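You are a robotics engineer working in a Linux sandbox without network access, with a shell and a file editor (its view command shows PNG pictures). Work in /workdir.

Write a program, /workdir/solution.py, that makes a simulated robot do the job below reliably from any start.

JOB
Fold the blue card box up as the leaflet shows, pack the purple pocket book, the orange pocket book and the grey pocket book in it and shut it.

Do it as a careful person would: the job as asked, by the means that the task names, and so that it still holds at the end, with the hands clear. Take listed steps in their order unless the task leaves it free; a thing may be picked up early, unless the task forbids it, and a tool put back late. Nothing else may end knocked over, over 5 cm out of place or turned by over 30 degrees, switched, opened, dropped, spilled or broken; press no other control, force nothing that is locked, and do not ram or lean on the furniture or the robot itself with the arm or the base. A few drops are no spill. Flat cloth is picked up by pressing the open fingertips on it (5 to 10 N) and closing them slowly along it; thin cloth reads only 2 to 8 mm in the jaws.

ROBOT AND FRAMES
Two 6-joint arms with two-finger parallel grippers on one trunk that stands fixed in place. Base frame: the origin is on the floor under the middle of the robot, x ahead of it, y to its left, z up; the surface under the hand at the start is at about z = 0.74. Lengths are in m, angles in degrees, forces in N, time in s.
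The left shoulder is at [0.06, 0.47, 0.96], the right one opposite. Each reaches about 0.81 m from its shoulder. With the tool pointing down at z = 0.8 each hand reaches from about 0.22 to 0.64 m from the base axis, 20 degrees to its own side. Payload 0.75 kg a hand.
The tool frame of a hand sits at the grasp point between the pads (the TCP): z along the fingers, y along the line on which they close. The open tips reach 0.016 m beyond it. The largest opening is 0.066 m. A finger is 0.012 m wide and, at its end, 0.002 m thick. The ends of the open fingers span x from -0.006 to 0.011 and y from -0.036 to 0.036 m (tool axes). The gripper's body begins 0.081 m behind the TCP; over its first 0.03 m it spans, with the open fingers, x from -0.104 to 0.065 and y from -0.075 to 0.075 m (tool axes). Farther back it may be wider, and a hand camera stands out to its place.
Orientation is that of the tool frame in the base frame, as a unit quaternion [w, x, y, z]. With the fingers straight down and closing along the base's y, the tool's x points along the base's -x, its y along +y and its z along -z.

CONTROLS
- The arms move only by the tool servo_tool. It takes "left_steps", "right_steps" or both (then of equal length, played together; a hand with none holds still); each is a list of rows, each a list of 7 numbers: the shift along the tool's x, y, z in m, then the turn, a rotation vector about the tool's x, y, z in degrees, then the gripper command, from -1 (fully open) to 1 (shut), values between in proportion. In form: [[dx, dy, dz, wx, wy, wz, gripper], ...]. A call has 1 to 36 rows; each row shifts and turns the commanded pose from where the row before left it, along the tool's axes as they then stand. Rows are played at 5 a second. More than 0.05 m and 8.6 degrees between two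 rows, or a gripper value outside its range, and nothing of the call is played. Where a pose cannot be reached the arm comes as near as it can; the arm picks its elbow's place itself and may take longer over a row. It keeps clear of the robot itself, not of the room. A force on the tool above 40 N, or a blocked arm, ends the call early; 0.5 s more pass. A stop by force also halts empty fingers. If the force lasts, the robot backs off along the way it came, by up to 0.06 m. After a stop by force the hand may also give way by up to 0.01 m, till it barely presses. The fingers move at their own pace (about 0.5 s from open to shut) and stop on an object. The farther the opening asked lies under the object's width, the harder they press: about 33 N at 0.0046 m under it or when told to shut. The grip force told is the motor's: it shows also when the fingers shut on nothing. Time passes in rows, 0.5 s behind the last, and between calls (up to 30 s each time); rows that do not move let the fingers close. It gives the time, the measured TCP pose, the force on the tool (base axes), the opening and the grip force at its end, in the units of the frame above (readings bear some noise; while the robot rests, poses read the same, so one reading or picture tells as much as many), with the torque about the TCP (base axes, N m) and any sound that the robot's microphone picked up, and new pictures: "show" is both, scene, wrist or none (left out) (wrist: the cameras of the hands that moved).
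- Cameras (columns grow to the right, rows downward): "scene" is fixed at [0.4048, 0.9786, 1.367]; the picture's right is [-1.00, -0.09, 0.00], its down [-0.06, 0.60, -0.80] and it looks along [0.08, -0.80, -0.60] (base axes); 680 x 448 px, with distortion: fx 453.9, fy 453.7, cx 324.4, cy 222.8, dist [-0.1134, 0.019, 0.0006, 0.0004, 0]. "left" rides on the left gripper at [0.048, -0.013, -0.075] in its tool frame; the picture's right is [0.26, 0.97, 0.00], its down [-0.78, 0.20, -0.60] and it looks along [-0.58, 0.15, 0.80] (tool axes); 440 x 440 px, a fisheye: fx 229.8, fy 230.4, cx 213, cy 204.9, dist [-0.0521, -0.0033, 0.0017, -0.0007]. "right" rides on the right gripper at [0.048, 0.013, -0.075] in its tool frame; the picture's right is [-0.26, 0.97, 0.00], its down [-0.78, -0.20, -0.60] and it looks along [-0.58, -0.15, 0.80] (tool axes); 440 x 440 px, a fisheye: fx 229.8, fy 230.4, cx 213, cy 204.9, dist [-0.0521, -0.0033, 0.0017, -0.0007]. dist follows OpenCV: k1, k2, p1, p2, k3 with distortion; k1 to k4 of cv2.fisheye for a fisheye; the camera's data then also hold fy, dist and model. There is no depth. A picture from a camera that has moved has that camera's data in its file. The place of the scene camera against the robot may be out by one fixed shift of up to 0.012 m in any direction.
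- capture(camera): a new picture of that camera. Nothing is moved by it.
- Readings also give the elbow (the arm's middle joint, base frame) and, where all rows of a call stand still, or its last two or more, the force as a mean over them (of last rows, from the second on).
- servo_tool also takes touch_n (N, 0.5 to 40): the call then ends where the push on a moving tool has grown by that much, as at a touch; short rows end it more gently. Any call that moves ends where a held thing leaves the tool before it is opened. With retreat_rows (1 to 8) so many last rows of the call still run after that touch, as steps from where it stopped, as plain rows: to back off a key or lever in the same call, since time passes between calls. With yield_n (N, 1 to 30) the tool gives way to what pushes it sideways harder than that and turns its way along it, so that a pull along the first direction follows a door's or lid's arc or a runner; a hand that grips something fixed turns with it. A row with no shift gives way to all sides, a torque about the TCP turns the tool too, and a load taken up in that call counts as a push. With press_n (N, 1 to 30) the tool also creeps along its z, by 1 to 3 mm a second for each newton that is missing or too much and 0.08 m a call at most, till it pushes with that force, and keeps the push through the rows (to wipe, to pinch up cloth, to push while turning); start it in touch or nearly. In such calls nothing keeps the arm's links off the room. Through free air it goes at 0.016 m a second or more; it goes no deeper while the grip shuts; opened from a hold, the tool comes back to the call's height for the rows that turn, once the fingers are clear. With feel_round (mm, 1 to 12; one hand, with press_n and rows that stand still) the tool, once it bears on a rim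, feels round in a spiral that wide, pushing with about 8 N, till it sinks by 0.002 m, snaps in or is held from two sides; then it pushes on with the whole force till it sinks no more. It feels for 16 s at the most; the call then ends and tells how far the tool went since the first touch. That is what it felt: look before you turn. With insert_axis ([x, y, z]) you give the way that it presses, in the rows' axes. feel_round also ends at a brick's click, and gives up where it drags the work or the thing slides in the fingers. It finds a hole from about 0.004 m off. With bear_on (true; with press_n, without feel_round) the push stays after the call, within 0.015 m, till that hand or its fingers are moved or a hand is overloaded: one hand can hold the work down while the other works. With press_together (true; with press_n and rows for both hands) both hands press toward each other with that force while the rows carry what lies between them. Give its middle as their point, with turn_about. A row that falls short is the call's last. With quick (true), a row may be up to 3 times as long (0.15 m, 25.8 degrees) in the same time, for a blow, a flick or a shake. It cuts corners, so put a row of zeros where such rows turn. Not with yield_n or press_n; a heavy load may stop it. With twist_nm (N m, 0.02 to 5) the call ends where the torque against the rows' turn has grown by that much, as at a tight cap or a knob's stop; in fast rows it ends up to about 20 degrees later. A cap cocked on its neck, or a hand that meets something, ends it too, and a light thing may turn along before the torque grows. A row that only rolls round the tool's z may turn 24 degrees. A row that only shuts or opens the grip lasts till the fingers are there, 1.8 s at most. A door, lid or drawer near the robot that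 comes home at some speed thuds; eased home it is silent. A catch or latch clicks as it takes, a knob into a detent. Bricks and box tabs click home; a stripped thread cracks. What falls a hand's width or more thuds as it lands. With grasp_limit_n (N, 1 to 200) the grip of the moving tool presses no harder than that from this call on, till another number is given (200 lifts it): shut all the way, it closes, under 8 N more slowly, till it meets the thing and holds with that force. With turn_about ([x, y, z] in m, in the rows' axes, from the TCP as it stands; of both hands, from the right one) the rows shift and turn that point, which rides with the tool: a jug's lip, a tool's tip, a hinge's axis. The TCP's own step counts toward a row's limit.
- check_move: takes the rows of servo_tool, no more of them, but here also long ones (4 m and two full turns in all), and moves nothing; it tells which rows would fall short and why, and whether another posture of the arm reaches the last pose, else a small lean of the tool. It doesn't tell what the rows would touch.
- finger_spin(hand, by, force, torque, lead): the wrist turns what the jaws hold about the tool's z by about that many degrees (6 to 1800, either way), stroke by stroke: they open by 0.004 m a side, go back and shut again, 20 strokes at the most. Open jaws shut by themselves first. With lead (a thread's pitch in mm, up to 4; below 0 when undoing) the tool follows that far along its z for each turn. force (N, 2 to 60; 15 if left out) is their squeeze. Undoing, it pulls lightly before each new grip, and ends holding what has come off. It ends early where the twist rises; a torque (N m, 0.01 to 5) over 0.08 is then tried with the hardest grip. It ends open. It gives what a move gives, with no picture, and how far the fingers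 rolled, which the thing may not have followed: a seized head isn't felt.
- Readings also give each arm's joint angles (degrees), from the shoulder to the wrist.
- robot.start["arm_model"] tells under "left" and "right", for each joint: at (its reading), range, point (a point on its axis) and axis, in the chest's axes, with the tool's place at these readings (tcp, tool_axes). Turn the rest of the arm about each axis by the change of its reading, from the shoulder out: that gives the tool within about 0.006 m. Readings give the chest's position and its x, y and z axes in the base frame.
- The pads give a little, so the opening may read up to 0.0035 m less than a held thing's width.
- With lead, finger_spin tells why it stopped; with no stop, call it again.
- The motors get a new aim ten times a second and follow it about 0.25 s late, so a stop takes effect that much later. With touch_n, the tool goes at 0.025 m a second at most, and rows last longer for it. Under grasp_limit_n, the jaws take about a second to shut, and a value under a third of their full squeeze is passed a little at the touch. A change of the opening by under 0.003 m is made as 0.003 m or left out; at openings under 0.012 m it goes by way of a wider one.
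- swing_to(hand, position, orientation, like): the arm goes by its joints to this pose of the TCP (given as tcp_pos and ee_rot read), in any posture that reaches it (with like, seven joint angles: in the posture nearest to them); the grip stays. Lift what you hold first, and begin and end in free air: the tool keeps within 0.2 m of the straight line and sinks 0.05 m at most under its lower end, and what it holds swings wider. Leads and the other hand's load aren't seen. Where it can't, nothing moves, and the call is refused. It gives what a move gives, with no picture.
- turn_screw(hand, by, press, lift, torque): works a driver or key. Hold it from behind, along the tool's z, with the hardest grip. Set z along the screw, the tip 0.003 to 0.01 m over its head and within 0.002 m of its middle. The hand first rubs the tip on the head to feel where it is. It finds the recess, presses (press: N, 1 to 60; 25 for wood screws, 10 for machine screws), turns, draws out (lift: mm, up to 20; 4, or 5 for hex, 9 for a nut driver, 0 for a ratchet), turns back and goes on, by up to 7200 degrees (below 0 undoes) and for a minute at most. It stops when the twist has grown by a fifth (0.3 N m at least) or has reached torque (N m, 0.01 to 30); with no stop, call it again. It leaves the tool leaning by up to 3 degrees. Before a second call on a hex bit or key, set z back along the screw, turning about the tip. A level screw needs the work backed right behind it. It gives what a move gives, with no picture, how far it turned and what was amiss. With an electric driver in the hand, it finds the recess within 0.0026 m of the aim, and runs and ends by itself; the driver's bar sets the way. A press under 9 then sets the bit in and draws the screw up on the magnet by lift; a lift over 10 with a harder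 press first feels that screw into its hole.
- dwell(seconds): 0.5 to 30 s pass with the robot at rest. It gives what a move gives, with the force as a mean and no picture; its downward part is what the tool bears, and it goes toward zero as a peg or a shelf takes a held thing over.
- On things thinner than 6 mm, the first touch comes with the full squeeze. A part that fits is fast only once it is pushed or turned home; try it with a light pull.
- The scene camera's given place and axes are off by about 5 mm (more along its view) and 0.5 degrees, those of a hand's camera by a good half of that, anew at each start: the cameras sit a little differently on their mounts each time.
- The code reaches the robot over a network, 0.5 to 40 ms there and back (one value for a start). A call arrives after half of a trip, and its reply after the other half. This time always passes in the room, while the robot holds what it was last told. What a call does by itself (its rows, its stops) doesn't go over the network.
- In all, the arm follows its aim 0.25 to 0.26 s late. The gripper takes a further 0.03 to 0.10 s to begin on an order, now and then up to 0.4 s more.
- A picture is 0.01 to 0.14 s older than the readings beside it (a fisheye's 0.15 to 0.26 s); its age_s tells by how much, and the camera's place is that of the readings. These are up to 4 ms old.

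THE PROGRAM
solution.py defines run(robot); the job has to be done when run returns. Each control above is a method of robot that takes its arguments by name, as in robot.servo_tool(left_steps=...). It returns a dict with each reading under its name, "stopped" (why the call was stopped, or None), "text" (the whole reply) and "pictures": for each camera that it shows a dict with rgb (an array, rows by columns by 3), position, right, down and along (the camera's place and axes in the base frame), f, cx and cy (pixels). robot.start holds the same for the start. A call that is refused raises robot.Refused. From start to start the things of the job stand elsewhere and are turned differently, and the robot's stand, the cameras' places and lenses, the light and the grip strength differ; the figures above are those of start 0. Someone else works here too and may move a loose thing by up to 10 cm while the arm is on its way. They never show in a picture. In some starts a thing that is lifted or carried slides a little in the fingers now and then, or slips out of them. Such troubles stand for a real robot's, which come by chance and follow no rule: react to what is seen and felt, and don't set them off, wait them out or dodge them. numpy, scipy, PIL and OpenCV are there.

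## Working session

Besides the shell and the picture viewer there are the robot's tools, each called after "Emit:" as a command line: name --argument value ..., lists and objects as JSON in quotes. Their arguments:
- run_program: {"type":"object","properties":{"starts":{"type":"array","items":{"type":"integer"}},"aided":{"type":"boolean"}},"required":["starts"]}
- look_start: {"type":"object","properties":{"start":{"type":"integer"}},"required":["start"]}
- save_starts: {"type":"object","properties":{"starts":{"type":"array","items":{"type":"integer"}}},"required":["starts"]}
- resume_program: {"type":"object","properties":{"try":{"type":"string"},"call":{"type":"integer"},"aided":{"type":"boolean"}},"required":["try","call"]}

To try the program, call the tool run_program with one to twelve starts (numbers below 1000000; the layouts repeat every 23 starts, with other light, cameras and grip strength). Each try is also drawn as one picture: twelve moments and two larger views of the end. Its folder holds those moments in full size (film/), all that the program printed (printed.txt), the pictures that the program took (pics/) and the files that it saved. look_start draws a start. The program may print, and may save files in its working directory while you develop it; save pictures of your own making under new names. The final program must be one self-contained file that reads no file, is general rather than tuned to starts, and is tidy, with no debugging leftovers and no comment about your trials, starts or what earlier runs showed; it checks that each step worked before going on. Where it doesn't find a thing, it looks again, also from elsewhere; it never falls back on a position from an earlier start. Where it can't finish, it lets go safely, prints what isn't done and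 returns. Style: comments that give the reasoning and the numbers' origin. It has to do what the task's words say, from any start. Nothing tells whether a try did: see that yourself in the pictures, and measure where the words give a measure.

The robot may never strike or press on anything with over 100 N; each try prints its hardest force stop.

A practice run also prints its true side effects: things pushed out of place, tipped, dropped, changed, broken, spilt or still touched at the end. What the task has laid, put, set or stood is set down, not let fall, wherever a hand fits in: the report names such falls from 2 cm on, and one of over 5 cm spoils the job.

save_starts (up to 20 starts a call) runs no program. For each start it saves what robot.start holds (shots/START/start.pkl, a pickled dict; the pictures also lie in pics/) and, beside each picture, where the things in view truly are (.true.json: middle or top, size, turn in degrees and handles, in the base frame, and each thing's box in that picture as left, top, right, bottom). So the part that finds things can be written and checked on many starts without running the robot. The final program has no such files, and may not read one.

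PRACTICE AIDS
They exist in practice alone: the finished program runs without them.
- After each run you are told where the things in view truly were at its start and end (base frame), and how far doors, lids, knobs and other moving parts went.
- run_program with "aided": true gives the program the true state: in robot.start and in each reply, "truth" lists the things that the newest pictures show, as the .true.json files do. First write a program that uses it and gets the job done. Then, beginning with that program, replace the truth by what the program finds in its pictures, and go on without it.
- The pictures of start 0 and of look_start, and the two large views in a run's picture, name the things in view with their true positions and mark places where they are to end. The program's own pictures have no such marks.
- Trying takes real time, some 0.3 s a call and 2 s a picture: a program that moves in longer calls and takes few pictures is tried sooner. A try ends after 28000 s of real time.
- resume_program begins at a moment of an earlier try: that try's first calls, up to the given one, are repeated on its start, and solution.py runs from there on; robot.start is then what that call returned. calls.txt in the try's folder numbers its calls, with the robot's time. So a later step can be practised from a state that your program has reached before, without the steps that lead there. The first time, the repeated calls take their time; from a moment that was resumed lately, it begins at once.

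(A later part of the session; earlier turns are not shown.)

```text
truly, at the start (base frame, m): blue card box middle [0.428, 0.298, 0.741], turned -71.0 degrees; purple pocket book middle [0.341, 0.031, 0.748], turned 13.0 degrees; blue card box inside top [0.43, 0.299, 0.743], turned -71.0 degrees; orange pocket book middle [0.505, 0.063, 0.748], turned -110.0 degrees; grey pocket book middle [0.333, -0.239, 0.748], turned -87.0 degrees; letter i block middle [0.279, -0.06, 0.752], turned -82.0 degrees; blue card box right front ear middle [0.384, 0.146, 0.741], turned to -0.0 degrees (shut 90.0, open 0.0); blue card box right side middle [0.47, 0.174, 0.741], turned to 0.0 degrees (shut 90.0, open 0.0); blue card box left side middle [0.386, 0.422, 0.741], turned to 0.0 degrees (shut 90.0, open 0.0); blue card box left back ear middle [0.47, 0.45, 0.741], turned to 0.0 degrees (shut 90.0, open 0.0); letter r block middle [0.517, -0.214, 0.752], turned -90.0 degrees; blue card box back wall middle [0.512, 0.326, 0.741], turned to -0.0 degrees (shut 90.0, open 0.0); blue card box left front ear middle [0.301, 0.393, 0.741], turned to -0.0 degrees (shut 90.0, open 0.0); blue card box left lid wing middle [0.555, 0.467, 0.741], turned to 0.0 degrees (shut 90.0, open 0.0); blue card box inner wall middle [0.293, 0.253, 0.741], turned to -0.0 degrees (shut 90.0, open 0.0); blue card box wall top middle [0.318, 0.262, 0.741], turned to -0.0 degrees (shut 90.0, open 0.0)
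truly, at the end (base frame, m): blue card box middle [0.415, 0.175, 0.742], turned -107.0 degrees; purple pocket book middle [0.331, 0.009, 0.748], turned 12.0 degrees; blue card box inside top [0.417, 0.175, 0.743], turned -107.0 degrees; orange pocket book middle [0.349, -0.097, 0.748], turned -119.0 degrees; grey pocket book middle [0.333, -0.239, 0.748], turned -87.0 degrees; blue card box left front ear middle [0.383, 0.279, 0.775], turned to 89.0 degrees (shut 90.0, open 0.0); blue card box inner wall middle [0.337, 0.2, 0.807], turned to 52.4 degrees (shut 90.0, open 0.0); blue card box left side middle [0.449, 0.287, 0.764], turned to 66.1 degrees (shut 90.0, open 0.0); blue card box front wall middle [0.341, 0.198, 0.761], turned to 54.7 degrees (shut 90.0, open 0.0); blue card box left back ear middle [0.502, 0.244, 0.774], turned to 85.2 degrees (shut 90.0, open 0.0); iron type frame middle [0.574, -0.365, 0.75], turned -91.0 degrees; blue card box right front ear middle [0.331, 0.113, 0.772], turned to 87.7 degrees (shut 90.0, open 0.0)
truly, parts that move: blue card box right front ear turns from 90 (shut) to 0 (open) degrees: -0 at the start, -42.3 to 150.3 on the way, 87.7 at the end; blue card box right side turns from 90 (shut) to 0 (open) degrees: 0 at the start, 0 to 152.4 on the way, 76.2 at the end; blue card box left side turns from 90 (shut) to 0 (open) degrees: 0 at the start, 0 to 158.3 on the way, 66.1 at the end; blue card box left back ear turns from 90 (shut) to 0 (open) degrees: 0 at the start, -70.5 to 150.1 on the way, 85.2 at the end; blue card box back wall turns from 90 (shut) to 0 (open) degrees: -0 at the start, -0.8 to 2 on the way, -0 at the end; blue card box left front ear turns from 90 (shut) to 0 (open) degrees: -0 at the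 start, -70.5 to 149.1 on the way, 89 at the end; blue card box left lid wing turns from 90 (shut) to 0 (open) degrees: 0 at the start, 0 to 0.4 on the way, 0.3 at the end; blue card box inner wall turns from 90 (shut) to 0 (open) degrees: -0 at the start, -0.1 to 133.8 on the way, 52.4 at the end
Gave up: the front wall does not stay up. Not done: roll and lock the front wall, pack the books, fold the lid's wings and flap, shut the lid.

start 155: the program ran to its end; ended at 2080 s after 1208 calls; force stops 0; side effects: none; picture: runs/108_start155/film.png
truly, at the start (base frame, m): blue card box middle [0.417, 0.372, 0.741], turned -91.0 degrees; purple pocket book middle [0.361, 0.101, 0.748], turned -139.0 degrees; blue card box inside top [0.418, 0.372, 0.743], turned -91.0 degrees; orange pocket book middle [0.441, -0.141, 0.748], turned -100.0 degrees; grey pocket book middle [0.461, 0.009, 0.748], turned -170.0 degrees; letter i block middle [0.307, -0.075, 0.752], turned -76.0 degrees; blue card box front wall middle [0.328, 0.374, 0.741], turned to -0.0 degrees (shut 90.0, open 0.0); blue card box wall top middle [0.301, 0.374, 0.741], turned to -0.0 degrees (shut 90.0, open 0.0); blue card box inner wall middle [0.274, 0.374, 0.741], turned to -0.0 degrees (shut 90.0, open 0.0); blue card box left front ear middle [0.329, 0.504, 0.741], turned to -0.0 degrees (shut 90.0, open 0.0); blue card box left side middle [0.419, 0.503, 0.741], turned to 0.0 degrees (shut 90.0, open 0.0); blue card box right front ear middle [0.325, 0.243, 0.741], turned to -0.0 degrees (shut 90.0, open 0.0); blue card box back wall middle [0.505, 0.371, 0.741], turned to -0.0 degrees (shut 90.0, open 0.0); blue card box right side middle [0.415, 0.242,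 0.741], turned to 0.0 degrees (shut 90.0, open 0.0); blue card box left back ear middle [0.506, 0.501, 0.741], turned to 0.0 degrees (shut 90.0, open 0.0); blue card box right back ear middle [0.502, 0.24, 0.741], turned to 0.0 degrees (shut 90.0, open 0.0)
truly, at the end (base frame, m): blue card box inside top [0.348, 0.212, 0.743], turned -77.0 degrees; blue card box left lid wing middle [0.329, 0.312, 0.771], turned to 90.5 degrees (shut 90.0, open 0.0); blue card box left side middle [0.323, 0.316, 0.766], turned to 89.8 degrees (shut 90.0, open 0.0); blue card box lid middle [0.353, 0.213, 0.789], turned to 93.4 degrees (shut 90.0, open 0.0); blue card box wall top middle [0.287, 0.198, 0.789], turned to 94.2 degrees (shut 90.0, open 0.0); blue card box lid flap middle [0.295, 0.2, 0.768], turned to 86.2 degrees (shut 90.0, open 0.0); blue card box inner wall middle [0.291, 0.199, 0.765], turned to 84.9 degrees (shut 90.0, open 0.0); blue card box front wall middle [0.284, 0.198, 0.766], turned to 89.4 degrees (shut 90.0, open 0.0); blue card box back wall middle [0.41, 0.226, 0.766], turned to 87.4 degrees (shut 90.0, open 0.0)
truly, parts that move: blue card box front wall turns from 90 (shut) to 0 (open) degrees: -0 at the start, -0.8 to 90.6 on the way, 89.4 at the end; blue card box wall top turns from 90 (shut) to 0 (open) degrees: -0 at the start, -0 to 137.2 on the way, 94.2 at the end; blue card box inner wall turns from 90 (shut) to 0 (open) degrees: -0 at the start, -4.8 to 108.7 on the way, 84.9 at the end; blue card box left front ear turns from 90 (shut) to 0 (open) degrees: -0 at the start, -52.5 to 149.1 on the way, 89.6 at the end; blue card box left side turns from 90 (shut) to 0 (open) degrees: 0 at the start, 0 to 153.1 on the way, 89.8 at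 the end; blue card box right front ear turns from 90 (shut) to 0 (open) degrees: -0 at the start, -39.7 to 149.5 on the way, 89.6 at the end; blue card box back wall turns from 90 (shut) to 0 (open) degrees: -0 at the start, -0.6 to 90.5 on the way, 87.4 at the end; blue card box right side turns from 90 (shut) to 0 (open) degrees: 0 at the start, 0 to 151.6 on the way, 90.2 at the end

start 156: the program ran to its end; ended at 1799 s after 1039 calls; force stops 0; side effects: none; picture: runs/108_start156/film.png
truly, at the start (base frame, m): blue card box middle [0.409, 0.296, 0.741], turned -115.0 degrees; purple pocket book middle [0.482, 0.013, 0.748], turned 72.0 degrees; blue card box inside top [0.41, 0.295, 0.743], turned -115.0 degrees; orange pocket book middle [0.461, -0.087, 0.748], turned -134.0 degrees; grey pocket book middle [0.306, -0.133, 0.748], turned -102.0 degrees; letter i block middle [0.272, -0.043, 0.752], turned -84.0 degrees; blue card box right back ear middle [0.432, 0.14, 0.741], turned to 0.0 degrees (shut 90.0, open 0.0); blue card box right side middle [0.353, 0.177, 0.741], turned to 0.0 degrees (shut 90.0, open 0.0); blue card box right lid wing middle [0.515, 0.113, 0.741], turned to 0.0 degrees (shut 90.0, open 0.0); letter r block middle [0.503, -0.206, 0.752], turned -92.0 degrees; blue card box front wall middle [0.329, 0.333, 0.741], turned to -0.0 degrees (shut 90.0, open 0.0); blue card box right front ear middle [0.272, 0.216, 0.741], turned to -0.0 degrees (shut 90.0, open 0.0); blue card box wall top middle [0.304, 0.345, 0.741], turned to -0.0 degrees (shut 90.0, open 0.0); blue card box back wall middle [0.489, 0.258, 0.741], turned to -0.0 degrees (shut 90.0, open 0.0); blue card box inner wall middle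 [0.28, 0.356, 0.741], turned to -0.0 degrees (shut 90.0, open 0.0); blue card box left side middle [0.464, 0.414, 0.741], turned to 0.0 degrees (shut 90.0, open 0.0)
truly, at the end (base frame, m): blue card box inside top [0.338, 0.231, 0.743], turned -76.0 degrees; blue card box left lid wing middle [0.318, 0.329, 0.77], turned to 96.8 degrees (shut 90.0, open 0.0); blue card box left side middle [0.312, 0.334, 0.766], turned to 91.3 degrees (shut 90.0, open 0.0); blue card box lid middle [0.344, 0.233, 0.788], turned to 94.1 degrees (shut 90.0, open 0.0); blue card box wall top middle [0.277, 0.216, 0.789], turned to 94.7 degrees (shut 90.0, open 0.0); blue card box lid flap middle [0.285, 0.218, 0.766], turned to 85.4 degrees (shut 90.0, open 0.0); blue card box inner wall middle [0.281, 0.217, 0.765], turned to 84.6 degrees (shut 90.0, open 0.0); blue card box front wall middle [0.274, 0.216, 0.766], turned to 89.4 degrees (shut 90.0, open 0.0); blue card box back wall middle [0.4, 0.246, 0.766], turned to 87.5 degrees (shut 90.0, open 0.0); iron type frame middle [0.555, -0.359, 0.75], turned -93.0 degrees; blue card box right lid wing middle [0.366, 0.133, 0.77], turned to 88.2 degrees (shut 90.0, open 0.0); letter r block middle [0.503, -0.206, 0.752], turned -92.0 degrees; blue card box right side middle [0.362, 0.128, 0.766], turned to 90.5 degrees (shut 90.0, open 0.0)
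truly, parts that move: blue card box right back ear turns from 90 (shut) to 0 (open) degrees: 0 at the start, -70.5 to 150.9 on the way, 89.5 at the end; blue card box right side turns from 90 (shut) to 0 (open) degrees: 0 at the start, 0 to 158.6 on the way, 90.5 at the end; blue card box right lid wing turns from 90 (shut) to 0 (open) degrees: 0 at the start, 0 to 154.2 on the way, 88.2 at the end; blue card box front wall turns from 90 (shut) to 0 (open) degrees: -0 at the start, -0.1 to 90.5 on the way, 89.4 at the end; blue card box right front ear turns from 90 (shut) to 0 (open) degrees: -0 at the start, -70.6 to 150.7 on the way, 89.6 at the end; blue card box wall top turns from 90 (shut) to 0 (open) degrees: -0 at the start, -0 to 138.3 on the way, 94.7 at the end; blue card box back wall turns from 90 (shut) to 0 (open) degrees: -0 at the start, -0.8 to 90.5 on the way, 87.5 at the end; blue card box inner wall turns from 90 (shut) to 0 (open) degrees: -0 at the start, -1 to 110.2 on the way, 84.6 at the end

start 157: the program ran to its end; ended at 1787 s after 1013 calls; force stops 0; side effects: none; picture: runs/108_start157/film.png
truly, at the start (base frame, m): blue card box middle [0.387, 0.118, 0.741], turned -48.0 degrees; purple pocket book middle [0.559, -0.207, 0.748], turned -47.0 degrees; blue card box inside top [0.389, 0.119, 0.743], turned -48.0 degrees; orange pocket book middle [0.555, -0.081, 0.748], turned -122.0 degrees; grey pocket book middle [0.438, -0.147, 0.748], turned -170.0 degrees; blue card box front wall middle [0.322, 0.059, 0.741], turned to -0.0 degrees (shut 90.0, open 0.0); blue card box left side middle [0.3, 0.215, 0.741], turned to 0.0 degrees (shut 90.0, open 0.0); blue card box left front ear middle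 [0.233, 0.155, 0.741], turned to -0.0 degrees (shut 90.0, open 0.0); blue card box wall top middle [0.301, 0.041, 0.741], turned to -0.0 degrees (shut 90.0, open 0.0); blue card box inner wall middle [0.281, 0.023, 0.741], turned to -0.0 degrees (shut 90.0, open 0.0); blue card box back wall middle [0.453, 0.177, 0.741], turned to -0.0 degrees (shut 90.0, open 0.0); letter i block middle [0.324, -0.253, 0.752], turned -74.0 degrees; blue card box left back ear middle [0.365, 0.274, 0.741], turned to 0.0 degrees (shut 90.0, open 0.0); blue card box right side middle [0.475, 0.021, 0.741], turned to 0.0 degrees (shut 90.0, open 0.0); blue card box right front ear middle [0.407, -0.039, 0.741], turned to -0.0 degrees (shut 90.0, open 0.0); blue card box lid middle [0.515, 0.232, 0.741], turned to -0.0 degrees (shut 90.0, open 0.0)
truly, at the end (base frame, m): blue card box middle [0.343, 0.193, 0.741], turned -70.0 degrees; blue card box inside top [0.345, 0.194, 0.743], turned -70.0 degrees; blue card box left lid wing middle [0.313, 0.291, 0.77], turned to 88.8 degrees (shut 90.0, open 0.0); blue card box left side middle [0.307, 0.294, 0.766], turned to 90.4 degrees (shut 90.0, open 0.0); letter i block middle [0.324, -0.253, 0.752], turned -74.0 degrees; blue card box lid middle [0.35, 0.196, 0.788], turned to 94.2 degrees (shut 90.0, open 0.0); blue card box wall top middle [0.285, 0.173, 0.789], turned to 94.8 degrees (shut 90.0, open 0.0); blue card box back wall middle [0.404, 0.215, 0.766], turned to 87.5 degrees (shut 90.0, open 0.0); blue card box lid flap middle [0.293, 0.176, 0.766], turned to 84.9 degrees (shut 90.0, open 0.0); blue card box inner wall middle [0.289, 0.174, 0.765], turned to 84.9 degrees (shut 90.0, open 0.0); blue card box front wall middle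 [0.282, 0.172, 0.766], turned to 89.4 degrees (shut 90.0, open 0.0); letter r block middle [0.58, -0.374, 0.752], turned -82.0 degrees
truly, parts that move: blue card box front wall turns from 90 (shut) to 0 (open) degrees: -0 at the start, -0.1 to 90.5 on the way, 89.4 at the end; blue card box left side turns from 90 (shut) to 0 (open) degrees: 0 at the start, -0.1 to 156.1 on the way, 90.4 at the end; blue card box left front ear turns from 90 (shut) to 0 (open) degrees: -0 at the start, -63.1 to 148.1 on the way, 89.6 at the end; blue card box wall top turns from 90 (shut) to 0 (open) degrees: -0 at the start, -0 to 142.3 on the way, 94.8 at the end; blue card box inner wall turns from 90 (shut) to 0 (open) degrees: -0 at the start, -1.1 to 110 on the way, 84.9 at the end; blue card box back wall turns from 90 (shut) to 0 (open) degrees: -0 at the start, -0.6 to 90.5 on the way, 87.5 at the end; blue card box left back ear turns from 90 (shut) to 0 (open) degrees: 0 at the start, -63.1 to 151.1 on the way, 89.4 at the end; blue card box right side turns from 90 (shut) to 0 (open) degrees: 0 at the start, 0 to 158.4 on the way, 89.8 at the end

start 158: the program ran to its end; ended at 1609 s after 903 calls; force stops 0; side effects: none; picture: runs/108_start158/film.png
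truly, at the start (base frame, m): blue card box middle [0.443, 0.271, 0.741], turned -84.0 degrees; purple pocket book middle [0.506, 0.022, 0.748], turned 116.0 degrees; blue card box inside top [0.444, 0.271, 0.743], turned -84.0 degrees; orange pocket book middle [0.348, -0.025, 0.748], turned 118.0 degrees; grey pocket book middle [0.581, -0.19, 0.748], turned 175.0 degrees; blue card box front wall middle [0.355, 0.262, 0.741], turned to -0.0 degrees (shut 90.0, open 0.0); blue card box wall top middle [0.327, 0.259, 0.741], turned to -0.0 degrees (shut 90.0, open 0.0); blue card box inner wall middle [0.301, 0.256, 0.741], turned to -0.0 degrees (shut 90.0, open 0.0); letter i block middle [0.338, -0.141, 0.752], turned -76.0 degrees; blue card box right front ear middle [0.367, 0.132, 0.741], turned to -0.0 degrees (shut 90.0, open 0.0); blue card box right side middle [0.456, 0.141, 0.741], turned to 0.0 degrees (shut 90.0, open 0.0); blue card box left front ear middle [0.339, 0.391, 0.741], turned to -0.0 degrees (shut 90.0, open 0.0); blue card box back wall middle [0.53, 0.28, 0.741], turned to -0.0 degrees (shut 90.0, open 0.0); blue card box left side middle [0.429, 0.401, 0.741], turned to 0.0 degrees (shut 90.0, open 0.0); blue card box right back ear middle [0.543, 0.15, 0.741], turned to 0.0 degrees (shut 90.0, open 0.0); blue card box left back ear middle [0.516, 0.41, 0.741], turned to 0.0 degrees (shut 90.0, open 0.0)
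truly, at the end (base frame, m): blue card box inside top [0.343, 0.227, 0.743], turned -78.0 degrees; blue card box left lid wing middle [0.325, 0.327, 0.77], turned to 89.8 degrees (shut 90.0, open 0.0); blue card box left side middle [0.32, 0.331, 0.766], turned to 90.2 degrees (shut 90.0, open 0.0); blue card box lid middle [0.348, 0.228, 0.787], turned to 94.5 degrees (shut 90.0, open 0.0); blue card box wall top middle [0.282, 0.214, 0.789], turned to 94.8 degrees (shut 90.0, open 0.0); blue card box inner wall middle [0.286, 0.215, 0.765], turned to 84.3 degrees (shut 90.0, open 0.0); blue card box front wall middle [0.279, 0.213, 0.766], turned to 89.4 degrees (shut 90.0, open 0.0); blue card box back wall middle [0.405, 0.24, 0.766], turned to 87.5 degrees (shut 90.0, open 0.0); letter i block middle [0.338, -0.141, 0.752], turned -76.0 degrees; blue card box right side middle [0.363, 0.123, 0.766], turned to 90.7 degrees (shut 90.0, open 0.0)
truly, parts that move: blue card box front wall turns from 90 (shut) to 0 (open) degrees: -0 at the start, -0.1 to 90.5 on the way, 89.4 at the end; blue card box wall top turns from 90 (shut) to 0 (open) degrees: -0 at the start, -0 to 136.9 on the way, 94.8 at the end; blue card box inner wall turns from 90 (shut) to 0 (open) degrees: -0 at the start, -1.2 to 108.9 on the way, 84.3 at the end; blue card box right front ear turns from 90 (shut) to 0 (open) degrees: -0 at the start, -71.6 to 151.8 on the way, 89.6 at the end; blue card box right side turns from 90 (shut) to 0 (open) degrees: 0 at the start, 0 to 158.8 on the way, 90.7 at the end; blue card box left front ear turns from 90 (shut) to 0 (open) degrees: -0 at the start, -62.8 to 151.6 on the way, 89.6 at the end; blue card box back wall turns from 90 (shut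) to 0 (open) degrees: -0 at the start, -0.9 to 90.5 on the way, 87.5 at the end; blue card box left side turns from 90 (shut) to 0 (open) degrees: 0 at the start, 0 to 156 on the way, 90.2 at the end

start 159: the program ran to its end; ended at 1752 s after 985 calls; force stops 0; side effects: none; picture: runs/108_start159/film.png
truly, at the start (base frame, m): blue card box middle [0.499, 0.335, 0.741], turned 107.0 degrees; purple pocket book middle [0.458, -0.039, 0.748], turned 88.0 degrees; blue card box inside top [0.497, 0.335, 0.743], turned 107.0 degrees; orange pocket book middle [0.578, 0.107, 0.748], turned 177.0 degrees; grey pocket book middle [0.358, -0.144, 0.748], turned 144.0 degrees; blue card box lid middle [0.335, 0.286, 0.741], turned to 0.0 degrees (shut 90.0, open 0.0); blue card box back wall middle [0.414, 0.309, 0.741], turned to -0.0 degrees (shut 90.0, open 0.0); blue card box lid flap middle [0.259, 0.263, 0.741], turned to 0.0 degrees (shut 90.0, open 0.0); blue card box left lid wing middle [0.367, 0.17, 0.741], turned to 0.0 degrees (shut 90.0, open 0.0); blue card box left back ear middle [0.452, 0.185, 0.741], turned to 0.0 degrees (shut 90.0, open 0.0); blue card box right lid wing middle [0.297, 0.399, 0.741], turned to 0.0 degrees (shut 90.0, open 0.0); letter i block middle [0.282, 0.027, 0.752], turned -88.0 degrees; blue card box right back ear middle [0.377, 0.435, 0.741], turned to 0.0 degrees (shut 90.0, open 0.0); blue card box left side middle [0.536, 0.21, 0.741], turned to 0.0 degrees (shut 90.0, open 0.0); blue card box right side middle [0.461, 0.46, 0.741], turned to 0.0 degrees (shut 90.0, open 0.0); letter r block middle [0.503, -0.149, 0.752], turned -96.0 degrees
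truly, at the end (base frame, m): blue card box inside top [0.35, 0.222, 0.743], turned -73.0 degrees; blue card box left lid wing middle [0.323, 0.32, 0.77], turned to 92.0 degrees (shut 90.0, open 0.0); blue card box left side middle [0.317, 0.323, 0.766], turned to 90.0 degrees (shut 90.0, open 0.0); blue card box lid middle [0.355, 0.223, 0.788], turned to 94.4 degrees (shut 90.0, open 0.0); blue card box wall top middle [0.29, 0.204, 0.789], turned to 94.8 degrees (shut 90.0, open 0.0); blue card box back wall middle [0.411, 0.24, 0.766], turned to 87.5 degrees (shut 90.0, open 0.0); blue card box lid flap middle [0.298, 0.206, 0.766], turned to 84.8 degrees (shut 90.0, open 0.0); blue card box inner wall middle [0.293, 0.205, 0.765], turned to 84.8 degrees (shut 90.0, open 0.0); blue card box front wall middle [0.287, 0.203, 0.766], turned to 89.5 degrees (shut 90.0, open 0.0); iron type frame middle [0.546, -0.305, 0.75], turned -97.0 degrees; blue card box right lid wing middle [0.382, 0.128, 0.77], turned to 97.5 degrees (shut 90.0, open 0.0)
truly, parts that move: blue card box lid turns from 90 (shut) to 0 (open) degrees: 0 at the start, -0.1 to 94.4 on the way, 94.4 at the end; blue card box back wall turns from 90 (shut) to 0 (open) degrees: -0 at the start, -0.9 to 90.5 on the way, 87.5 at the end; blue card box lid flap turns from 90 (shut) to 0 (open) degrees: 0 at the start, 0 to 104.3 on the way, 84.8 at the end; blue card box left lid wing turns from 90 (shut) to 0 (open) degrees: 0 at the start, 0 to 159.8 on the way, 92 at the end; blue card box left back ear turns from 90 (shut) to 0 (open) degrees: 0 at the start, -70.6 to 153 on the way, 89.4 at the end; blue card box right lid wing turns from 90 (shut) to 0 (open) degrees: 0 at the start, 0 to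 166.6 on the way, 97.5 at the end; blue card box right back ear turns from 90 (shut) to 0 (open) degrees: 0 at the start, -66.1 to 151.4 on the way, 89.4 at the end; blue card box left side turns from 90 (shut) to 0 (open) degrees: 0 at the start, 0 to 158.5 on the way, 90 at the end

start 160: the program ran to its end; ended at 1938 s after 1129 calls; force stops 0; side effects: none; picture: runs/108_start160/film.png
truly, at the start (base frame, m): blue card box middle [0.397, 0.185, 0.741], turned -86.0 degrees; purple pocket book middle [0.469, -0.091, 0.748], turned -103.0 degrees; blue card box inside top [0.398, 0.185, 0.743], turned -86.0 degrees; orange pocket book middle [0.344, -0.14, 0.748], turned 75.0 degrees; grey pocket book middle [0.592, -0.212, 0.748], turned -157.0 degrees; blue card box back wall middle [0.485, 0.191, 0.741], turned to -0.0 degrees (shut 90.0, open 0.0); blue card box front wall middle [0.308, 0.179, 0.741], turned to -0.0 degrees (shut 90.0, open 0.0); blue card box left side middle [0.388, 0.315, 0.741], turned to 0.0 degrees (shut 90.0, open 0.0); blue card box wall top middle [0.281, 0.178, 0.741], turned to -0.0 degrees (shut 90.0, open 0.0); blue card box left back ear middle [0.476, 0.321, 0.741], turned to 0.0 degrees (shut 90.0, open 0.0); blue card box left front ear middle [0.298, 0.31, 0.741], turned to -0.0 degrees (shut 90.0, open 0.0); blue card box inner wall middle [0.254, 0.176, 0.741], turned to -0.0 degrees (shut 90.0, open 0.0); letter i block middle [0.262, -0.199, 0.752], turned -87.0 degrees; blue card box right side middle [0.405, 0.055, 0.741], turned to 0.0 degrees (shut 90.0, open 0.0); blue card box lid middle [0.567, 0.196, 0.741], turned to -0.0 degrees (shut 90.0, open 0.0); blue card box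 right back ear middle [0.492, 0.06, 0.741], turned to 0.0 degrees (shut 90.0, open 0.0)
truly, at the end (base frame, m): blue card box inside top [0.346, 0.232, 0.743], turned -79.0 degrees; blue card box left lid wing middle [0.328, 0.331, 0.771], turned to 94.0 degrees (shut 90.0, open 0.0); blue card box left side middle [0.323, 0.335, 0.766], turned to 91.4 degrees (shut 90.0, open 0.0); blue card box lid middle [0.351, 0.233, 0.789], turned to 92.9 degrees (shut 90.0, open 0.0); blue card box wall top middle [0.284, 0.219, 0.789], turned to 94.7 degrees (shut 90.0, open 0.0); letter r block middle [0.485, -0.374, 0.752], turned -95.0 degrees; blue card box lid flap middle [0.292, 0.221, 0.769], turned to 86.7 degrees (shut 90.0, open 0.0); blue card box inner wall middle [0.288, 0.22, 0.765], turned to 84.4 degrees (shut 90.0, open 0.0); blue card box front wall middle [0.281, 0.219, 0.766], turned to 89.4 degrees (shut 90.0, open 0.0); blue card box back wall middle [0.408, 0.244, 0.766], turned to 87.4 degrees (shut 90.0, open 0.0); iron type frame middle [0.529, -0.529, 0.75], turned -96.0 degrees; letter i block middle [0.262, -0.199, 0.752], turned -87.0 degrees; star block middle [0.554, -0.381, 0.752], turned -94.0 degrees; blue card box right lid wing middle [0.368, 0.133, 0.771], turned to 92.2 degrees (shut 90.0, open 0.0); blue card box right side middle [0.365, 0.127, 0.766], turned to 90.3 degrees (shut 90.0, open 0.0); letter i block middle [0.624, -0.388, 0.752], turned -95.0 degrees
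truly, parts that move: blue card box back wall turns from 90 (shut) to 0 (open) degrees: -0 at the start, -0.8 to 90.5 on the way, 87.4 at the end; blue card box front wall turns from 90 (shut) to 0 (open) degrees: -0 at the start, -0.1 to 90.5 on the way, 89.4 at the end; blue card box left side turns from 90 (shut) to 0 (open) degrees: 0 at the start, 0 to 157.8 on the way, 91.4 at the end; blue card box wall top turns from 90 (shut) to 0 (open) degrees: -0 at the start, -0 to 139.2 on the way, 94.7 at the end; blue card box left back ear turns from 90 (shut) to 0 (open) degrees: 0 at the start, -68.8 to 150.6 on the way, 89.5 at the end; blue card box left front ear turns from 90 (shut) to 0 (open) degrees: -0 at the start, -68.8 to 150.9 on the way, 89.6 at the end; blue card box inner wall turns from 90 (shut) to 0 (open) degrees: -0 at the start, -1.2 to 109.6 on the way, 84.4 at the end; blue card box right side turns from 90 (shut) to 0 (open) degrees: 0 at the start, 0 to 157.9 on the way, 90.3 at the end

start 161: the program ran to its end; ended at 1964 s after 1175 calls; force stops 0; side effects: none; picture: runs/108_start161/film.png
truly, at the start (base frame, m): blue card box middle [0.435, 0.379, 0.741], turned -69.0 degrees; purple pocket book middle [0.607, 0.123, 0.748], turned 177.0 degrees; blue card box inside top [0.437, 0.38, 0.743], turned -69.0 degrees; orange pocket book middle [0.441, 0.113, 0.748], turned -138.0 degrees; grey pocket book middle [0.369, -0.145, 0.748], turned 179.0 degrees; blue card box front wall middle [0.353, 0.348, 0.741], turned to -0.0 degrees (shut 90.0, open 0.0); blue card box wall top middle [0.327, 0.338, 0.741], turned to -0.0 degrees (shut 90.0, open 0.0); blue card box inner wall middle [0.302,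 0.329, 0.741], turned to -0.0 degrees (shut 90.0, open 0.0); blue card box left front ear middle [0.304, 0.469, 0.741], turned to -0.0 degrees (shut 90.0, open 0.0); blue card box left side middle [0.388, 0.502, 0.741], turned to 0.0 degrees (shut 90.0, open 0.0); blue card box right front ear middle [0.398, 0.225, 0.741], turned to -0.0 degrees (shut 90.0, open 0.0); blue card box back wall middle [0.518, 0.411, 0.741], turned to -0.0 degrees (shut 90.0, open 0.0); blue card box right side middle [0.482, 0.257, 0.741], turned to 0.0 degrees (shut 90.0, open 0.0); letter i block middle [0.288, -0.001, 0.752], turned -83.0 degrees; blue card box left back ear middle [0.47, 0.533, 0.741], turned to 0.0 degrees (shut 90.0, open 0.0); blue card box right back ear middle [0.564, 0.289, 0.741], turned to 0.0 degrees (shut 90.0, open 0.0)
truly, at the end (base frame, m): blue card box left lid wing middle [0.319, 0.3, 0.77], turned to 90.1 degrees (shut 90.0, open 0.0); blue card box left side middle [0.313, 0.303, 0.766], turned to 90.3 degrees (shut 90.0, open 0.0); blue card box lid middle [0.348, 0.202, 0.788], turned to 94.2 degrees (shut 90.0, open 0.0); blue card box wall top middle [0.283, 0.184, 0.789], turned to 94.9 degrees (shut 90.0, open 0.0); blue card box back wall middle [0.404, 0.218, 0.766], turned to 87.5 degrees (shut 90.0, open 0.0); blue card box inner wall middle [0.286, 0.185, 0.765], turned to 84.2 degrees (shut 90.0, open 0.0); blue card box front wall middle [0.279, 0.183, 0.766], turned to 89.4 degrees (shut 90.0, open 0.0); iron type frame middle [0.574, -0.314, 0.75], turned -92.0 degrees
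truly, parts that move: blue card box front wall turns from 90 (shut) to 0 (open) degrees: -0 at the start, -0.1 to 90.3 on the way, 89.4 at the end; blue card box wall top turns from 90 (shut) to 0 (open) degrees: -0 at the start, -0 to 141.4 on the way, 94.9 at the end; blue card box inner wall turns from 90 (shut) to 0 (open) degrees: -0 at the start, -1.2 to 108.7 on the way, 84.2 at the end; blue card box left front ear turns from 90 (shut) to 0 (open) degrees: -0 at the start, -68.9 to 149.1 on the way, 89.6 at the end; blue card box left side turns from 90 (shut) to 0 (open) degrees: 0 at the start, 0 to 157.8 on the way, 90.3 at the end; blue card box right front ear turns from 90 (shut) to 0 (open) degrees: -0 at the start, -74.1 to 151.4 on the way, 89.6 at the end; blue card box back wall turns from 90 (shut) to 0 (open) degrees: -0 at the start, -0.5 to 90.5 on the way, 87.5 at the end; blue card box right side turns from 90 (shut) to 0 (open) degrees: 0 at the start, 0 to 159.5 on the way, 91.1 at the end

start 162: the program ran to its end; ended at 1897 s after 1090 calls; force stops 0; side effects: none; picture: runs/108_start162/film.png
truly, at the start (base frame, m): blue card box middle [0.404, 0.332, 0.741], turned -99.0 degrees; purple pocket book middle [0.639, 0.091, 0.748], turned -102.0 degrees; blue card box inside top [0.406, 0.332, 0.743], turned -99.0 degrees; orange pocket book middle [0.553, -0.004, 0.748], turned 118.0 degrees; grey pocket book middle [0.328, -0.136, 0.748], turned 23.0 degrees; blue card box front wall middle [0.317, 0.346, 0.741], turned to -0.0 degrees (shut 90.0, open 0.0); letter i block middle [0.315, -0.02, 0.752], turned -81.0 degrees; blue card box right side middle [0.383, 0.203, 0.741], turned to 0.0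 degrees (shut 90.0, open 0.0); blue card box right front ear middle [0.295, 0.218, 0.741], turned to -0.0 degrees (shut 90.0, open 0.0); blue card box wall top middle [0.29, 0.351, 0.741], turned to -0.0 degrees (shut 90.0, open 0.0); blue card box inner wall middle [0.263, 0.355, 0.741], turned to -0.0 degrees (shut 90.0, open 0.0); blue card box back wall middle [0.491, 0.318, 0.741], turned to -0.0 degrees (shut 90.0, open 0.0); blue card box right back ear middle [0.47, 0.19, 0.741], turned to 0.0 degrees (shut 90.0, open 0.0); blue card box left side middle [0.425, 0.461, 0.741], turned to 0.0 degrees (shut 90.0, open 0.0); blue card box left front ear middle [0.336, 0.475, 0.741], turned to -0.0 degrees (shut 90.0, open 0.0); blue card box lid middle [0.573, 0.305, 0.741], turned to -0.0 degrees (shut 90.0, open 0.0)
truly, at the end (base frame, m): blue card box inside top [0.342, 0.236, 0.743], turned -81.0 degrees; blue card box left lid wing middle [0.329, 0.336, 0.77], turned to 93.7 degrees (shut 90.0, open 0.0); blue card box left side middle [0.324, 0.341, 0.766], turned to 90.4 degrees (shut 90.0, open 0.0); blue card box lid middle [0.347, 0.237, 0.788], turned to 94.2 degrees (shut 90.0, open 0.0); blue card box wall top middle [0.28, 0.226, 0.789], turned to 93.9 degrees (shut 90.0, open 0.0); blue card box lid flap middle [0.288, 0.228, 0.766], turned to 85.4 degrees (shut 90.0, open 0.0); blue card box inner wall middle [0.283, 0.227, 0.765], turned to 85.2 degrees (shut 90.0, open 0.0); blue card box front wall middle [0.276, 0.226, 0.766], turned to 89.4 degrees (shut 90.0, open 0.0); blue card box back wall middle [0.404, 0.245, 0.766], turned to 87.5 degrees (shut 90.0, open 0.0); blue card box right side middle [0.356, 0.13, 0.766], turned to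 90.5 degrees (shut 90.0, open 0.0)
truly, parts that move: blue card box front wall turns from 90 (shut) to 0 (open) degrees: -0 at the start, -0.1 to 90.5 on the way, 89.4 at the end; blue card box right side turns from 90 (shut) to 0 (open) degrees: 0 at the start, 0 to 158.6 on the way, 90.5 at the end; blue card box right front ear turns from 90 (shut) to 0 (open) degrees: -0 at the start, -71.3 to 151.4 on the way, 89.6 at the end; blue card box wall top turns from 90 (shut) to 0 (open) degrees: -0 at the start, -0 to 137 on the way, 93.9 at the end; blue card box inner wall turns from 90 (shut) to 0 (open) degrees: -0 at the start, -1 to 110 on the way, 85.2 at the end; blue card box back wall turns from 90 (shut) to 0 (open) degrees: -0 at the start, -0.6 to 90.5 on the way, 87.5 at the end; blue card box right back ear turns from 90 (shut) to 0 (open) degrees: 0 at the start, -71.2 to 151 on the way, 89.5 at the end; blue card box left side turns from 90 (shut) to 0 (open) degrees: 0 at the start, 0 to 154.8 on the way, 90.4 at the end
```

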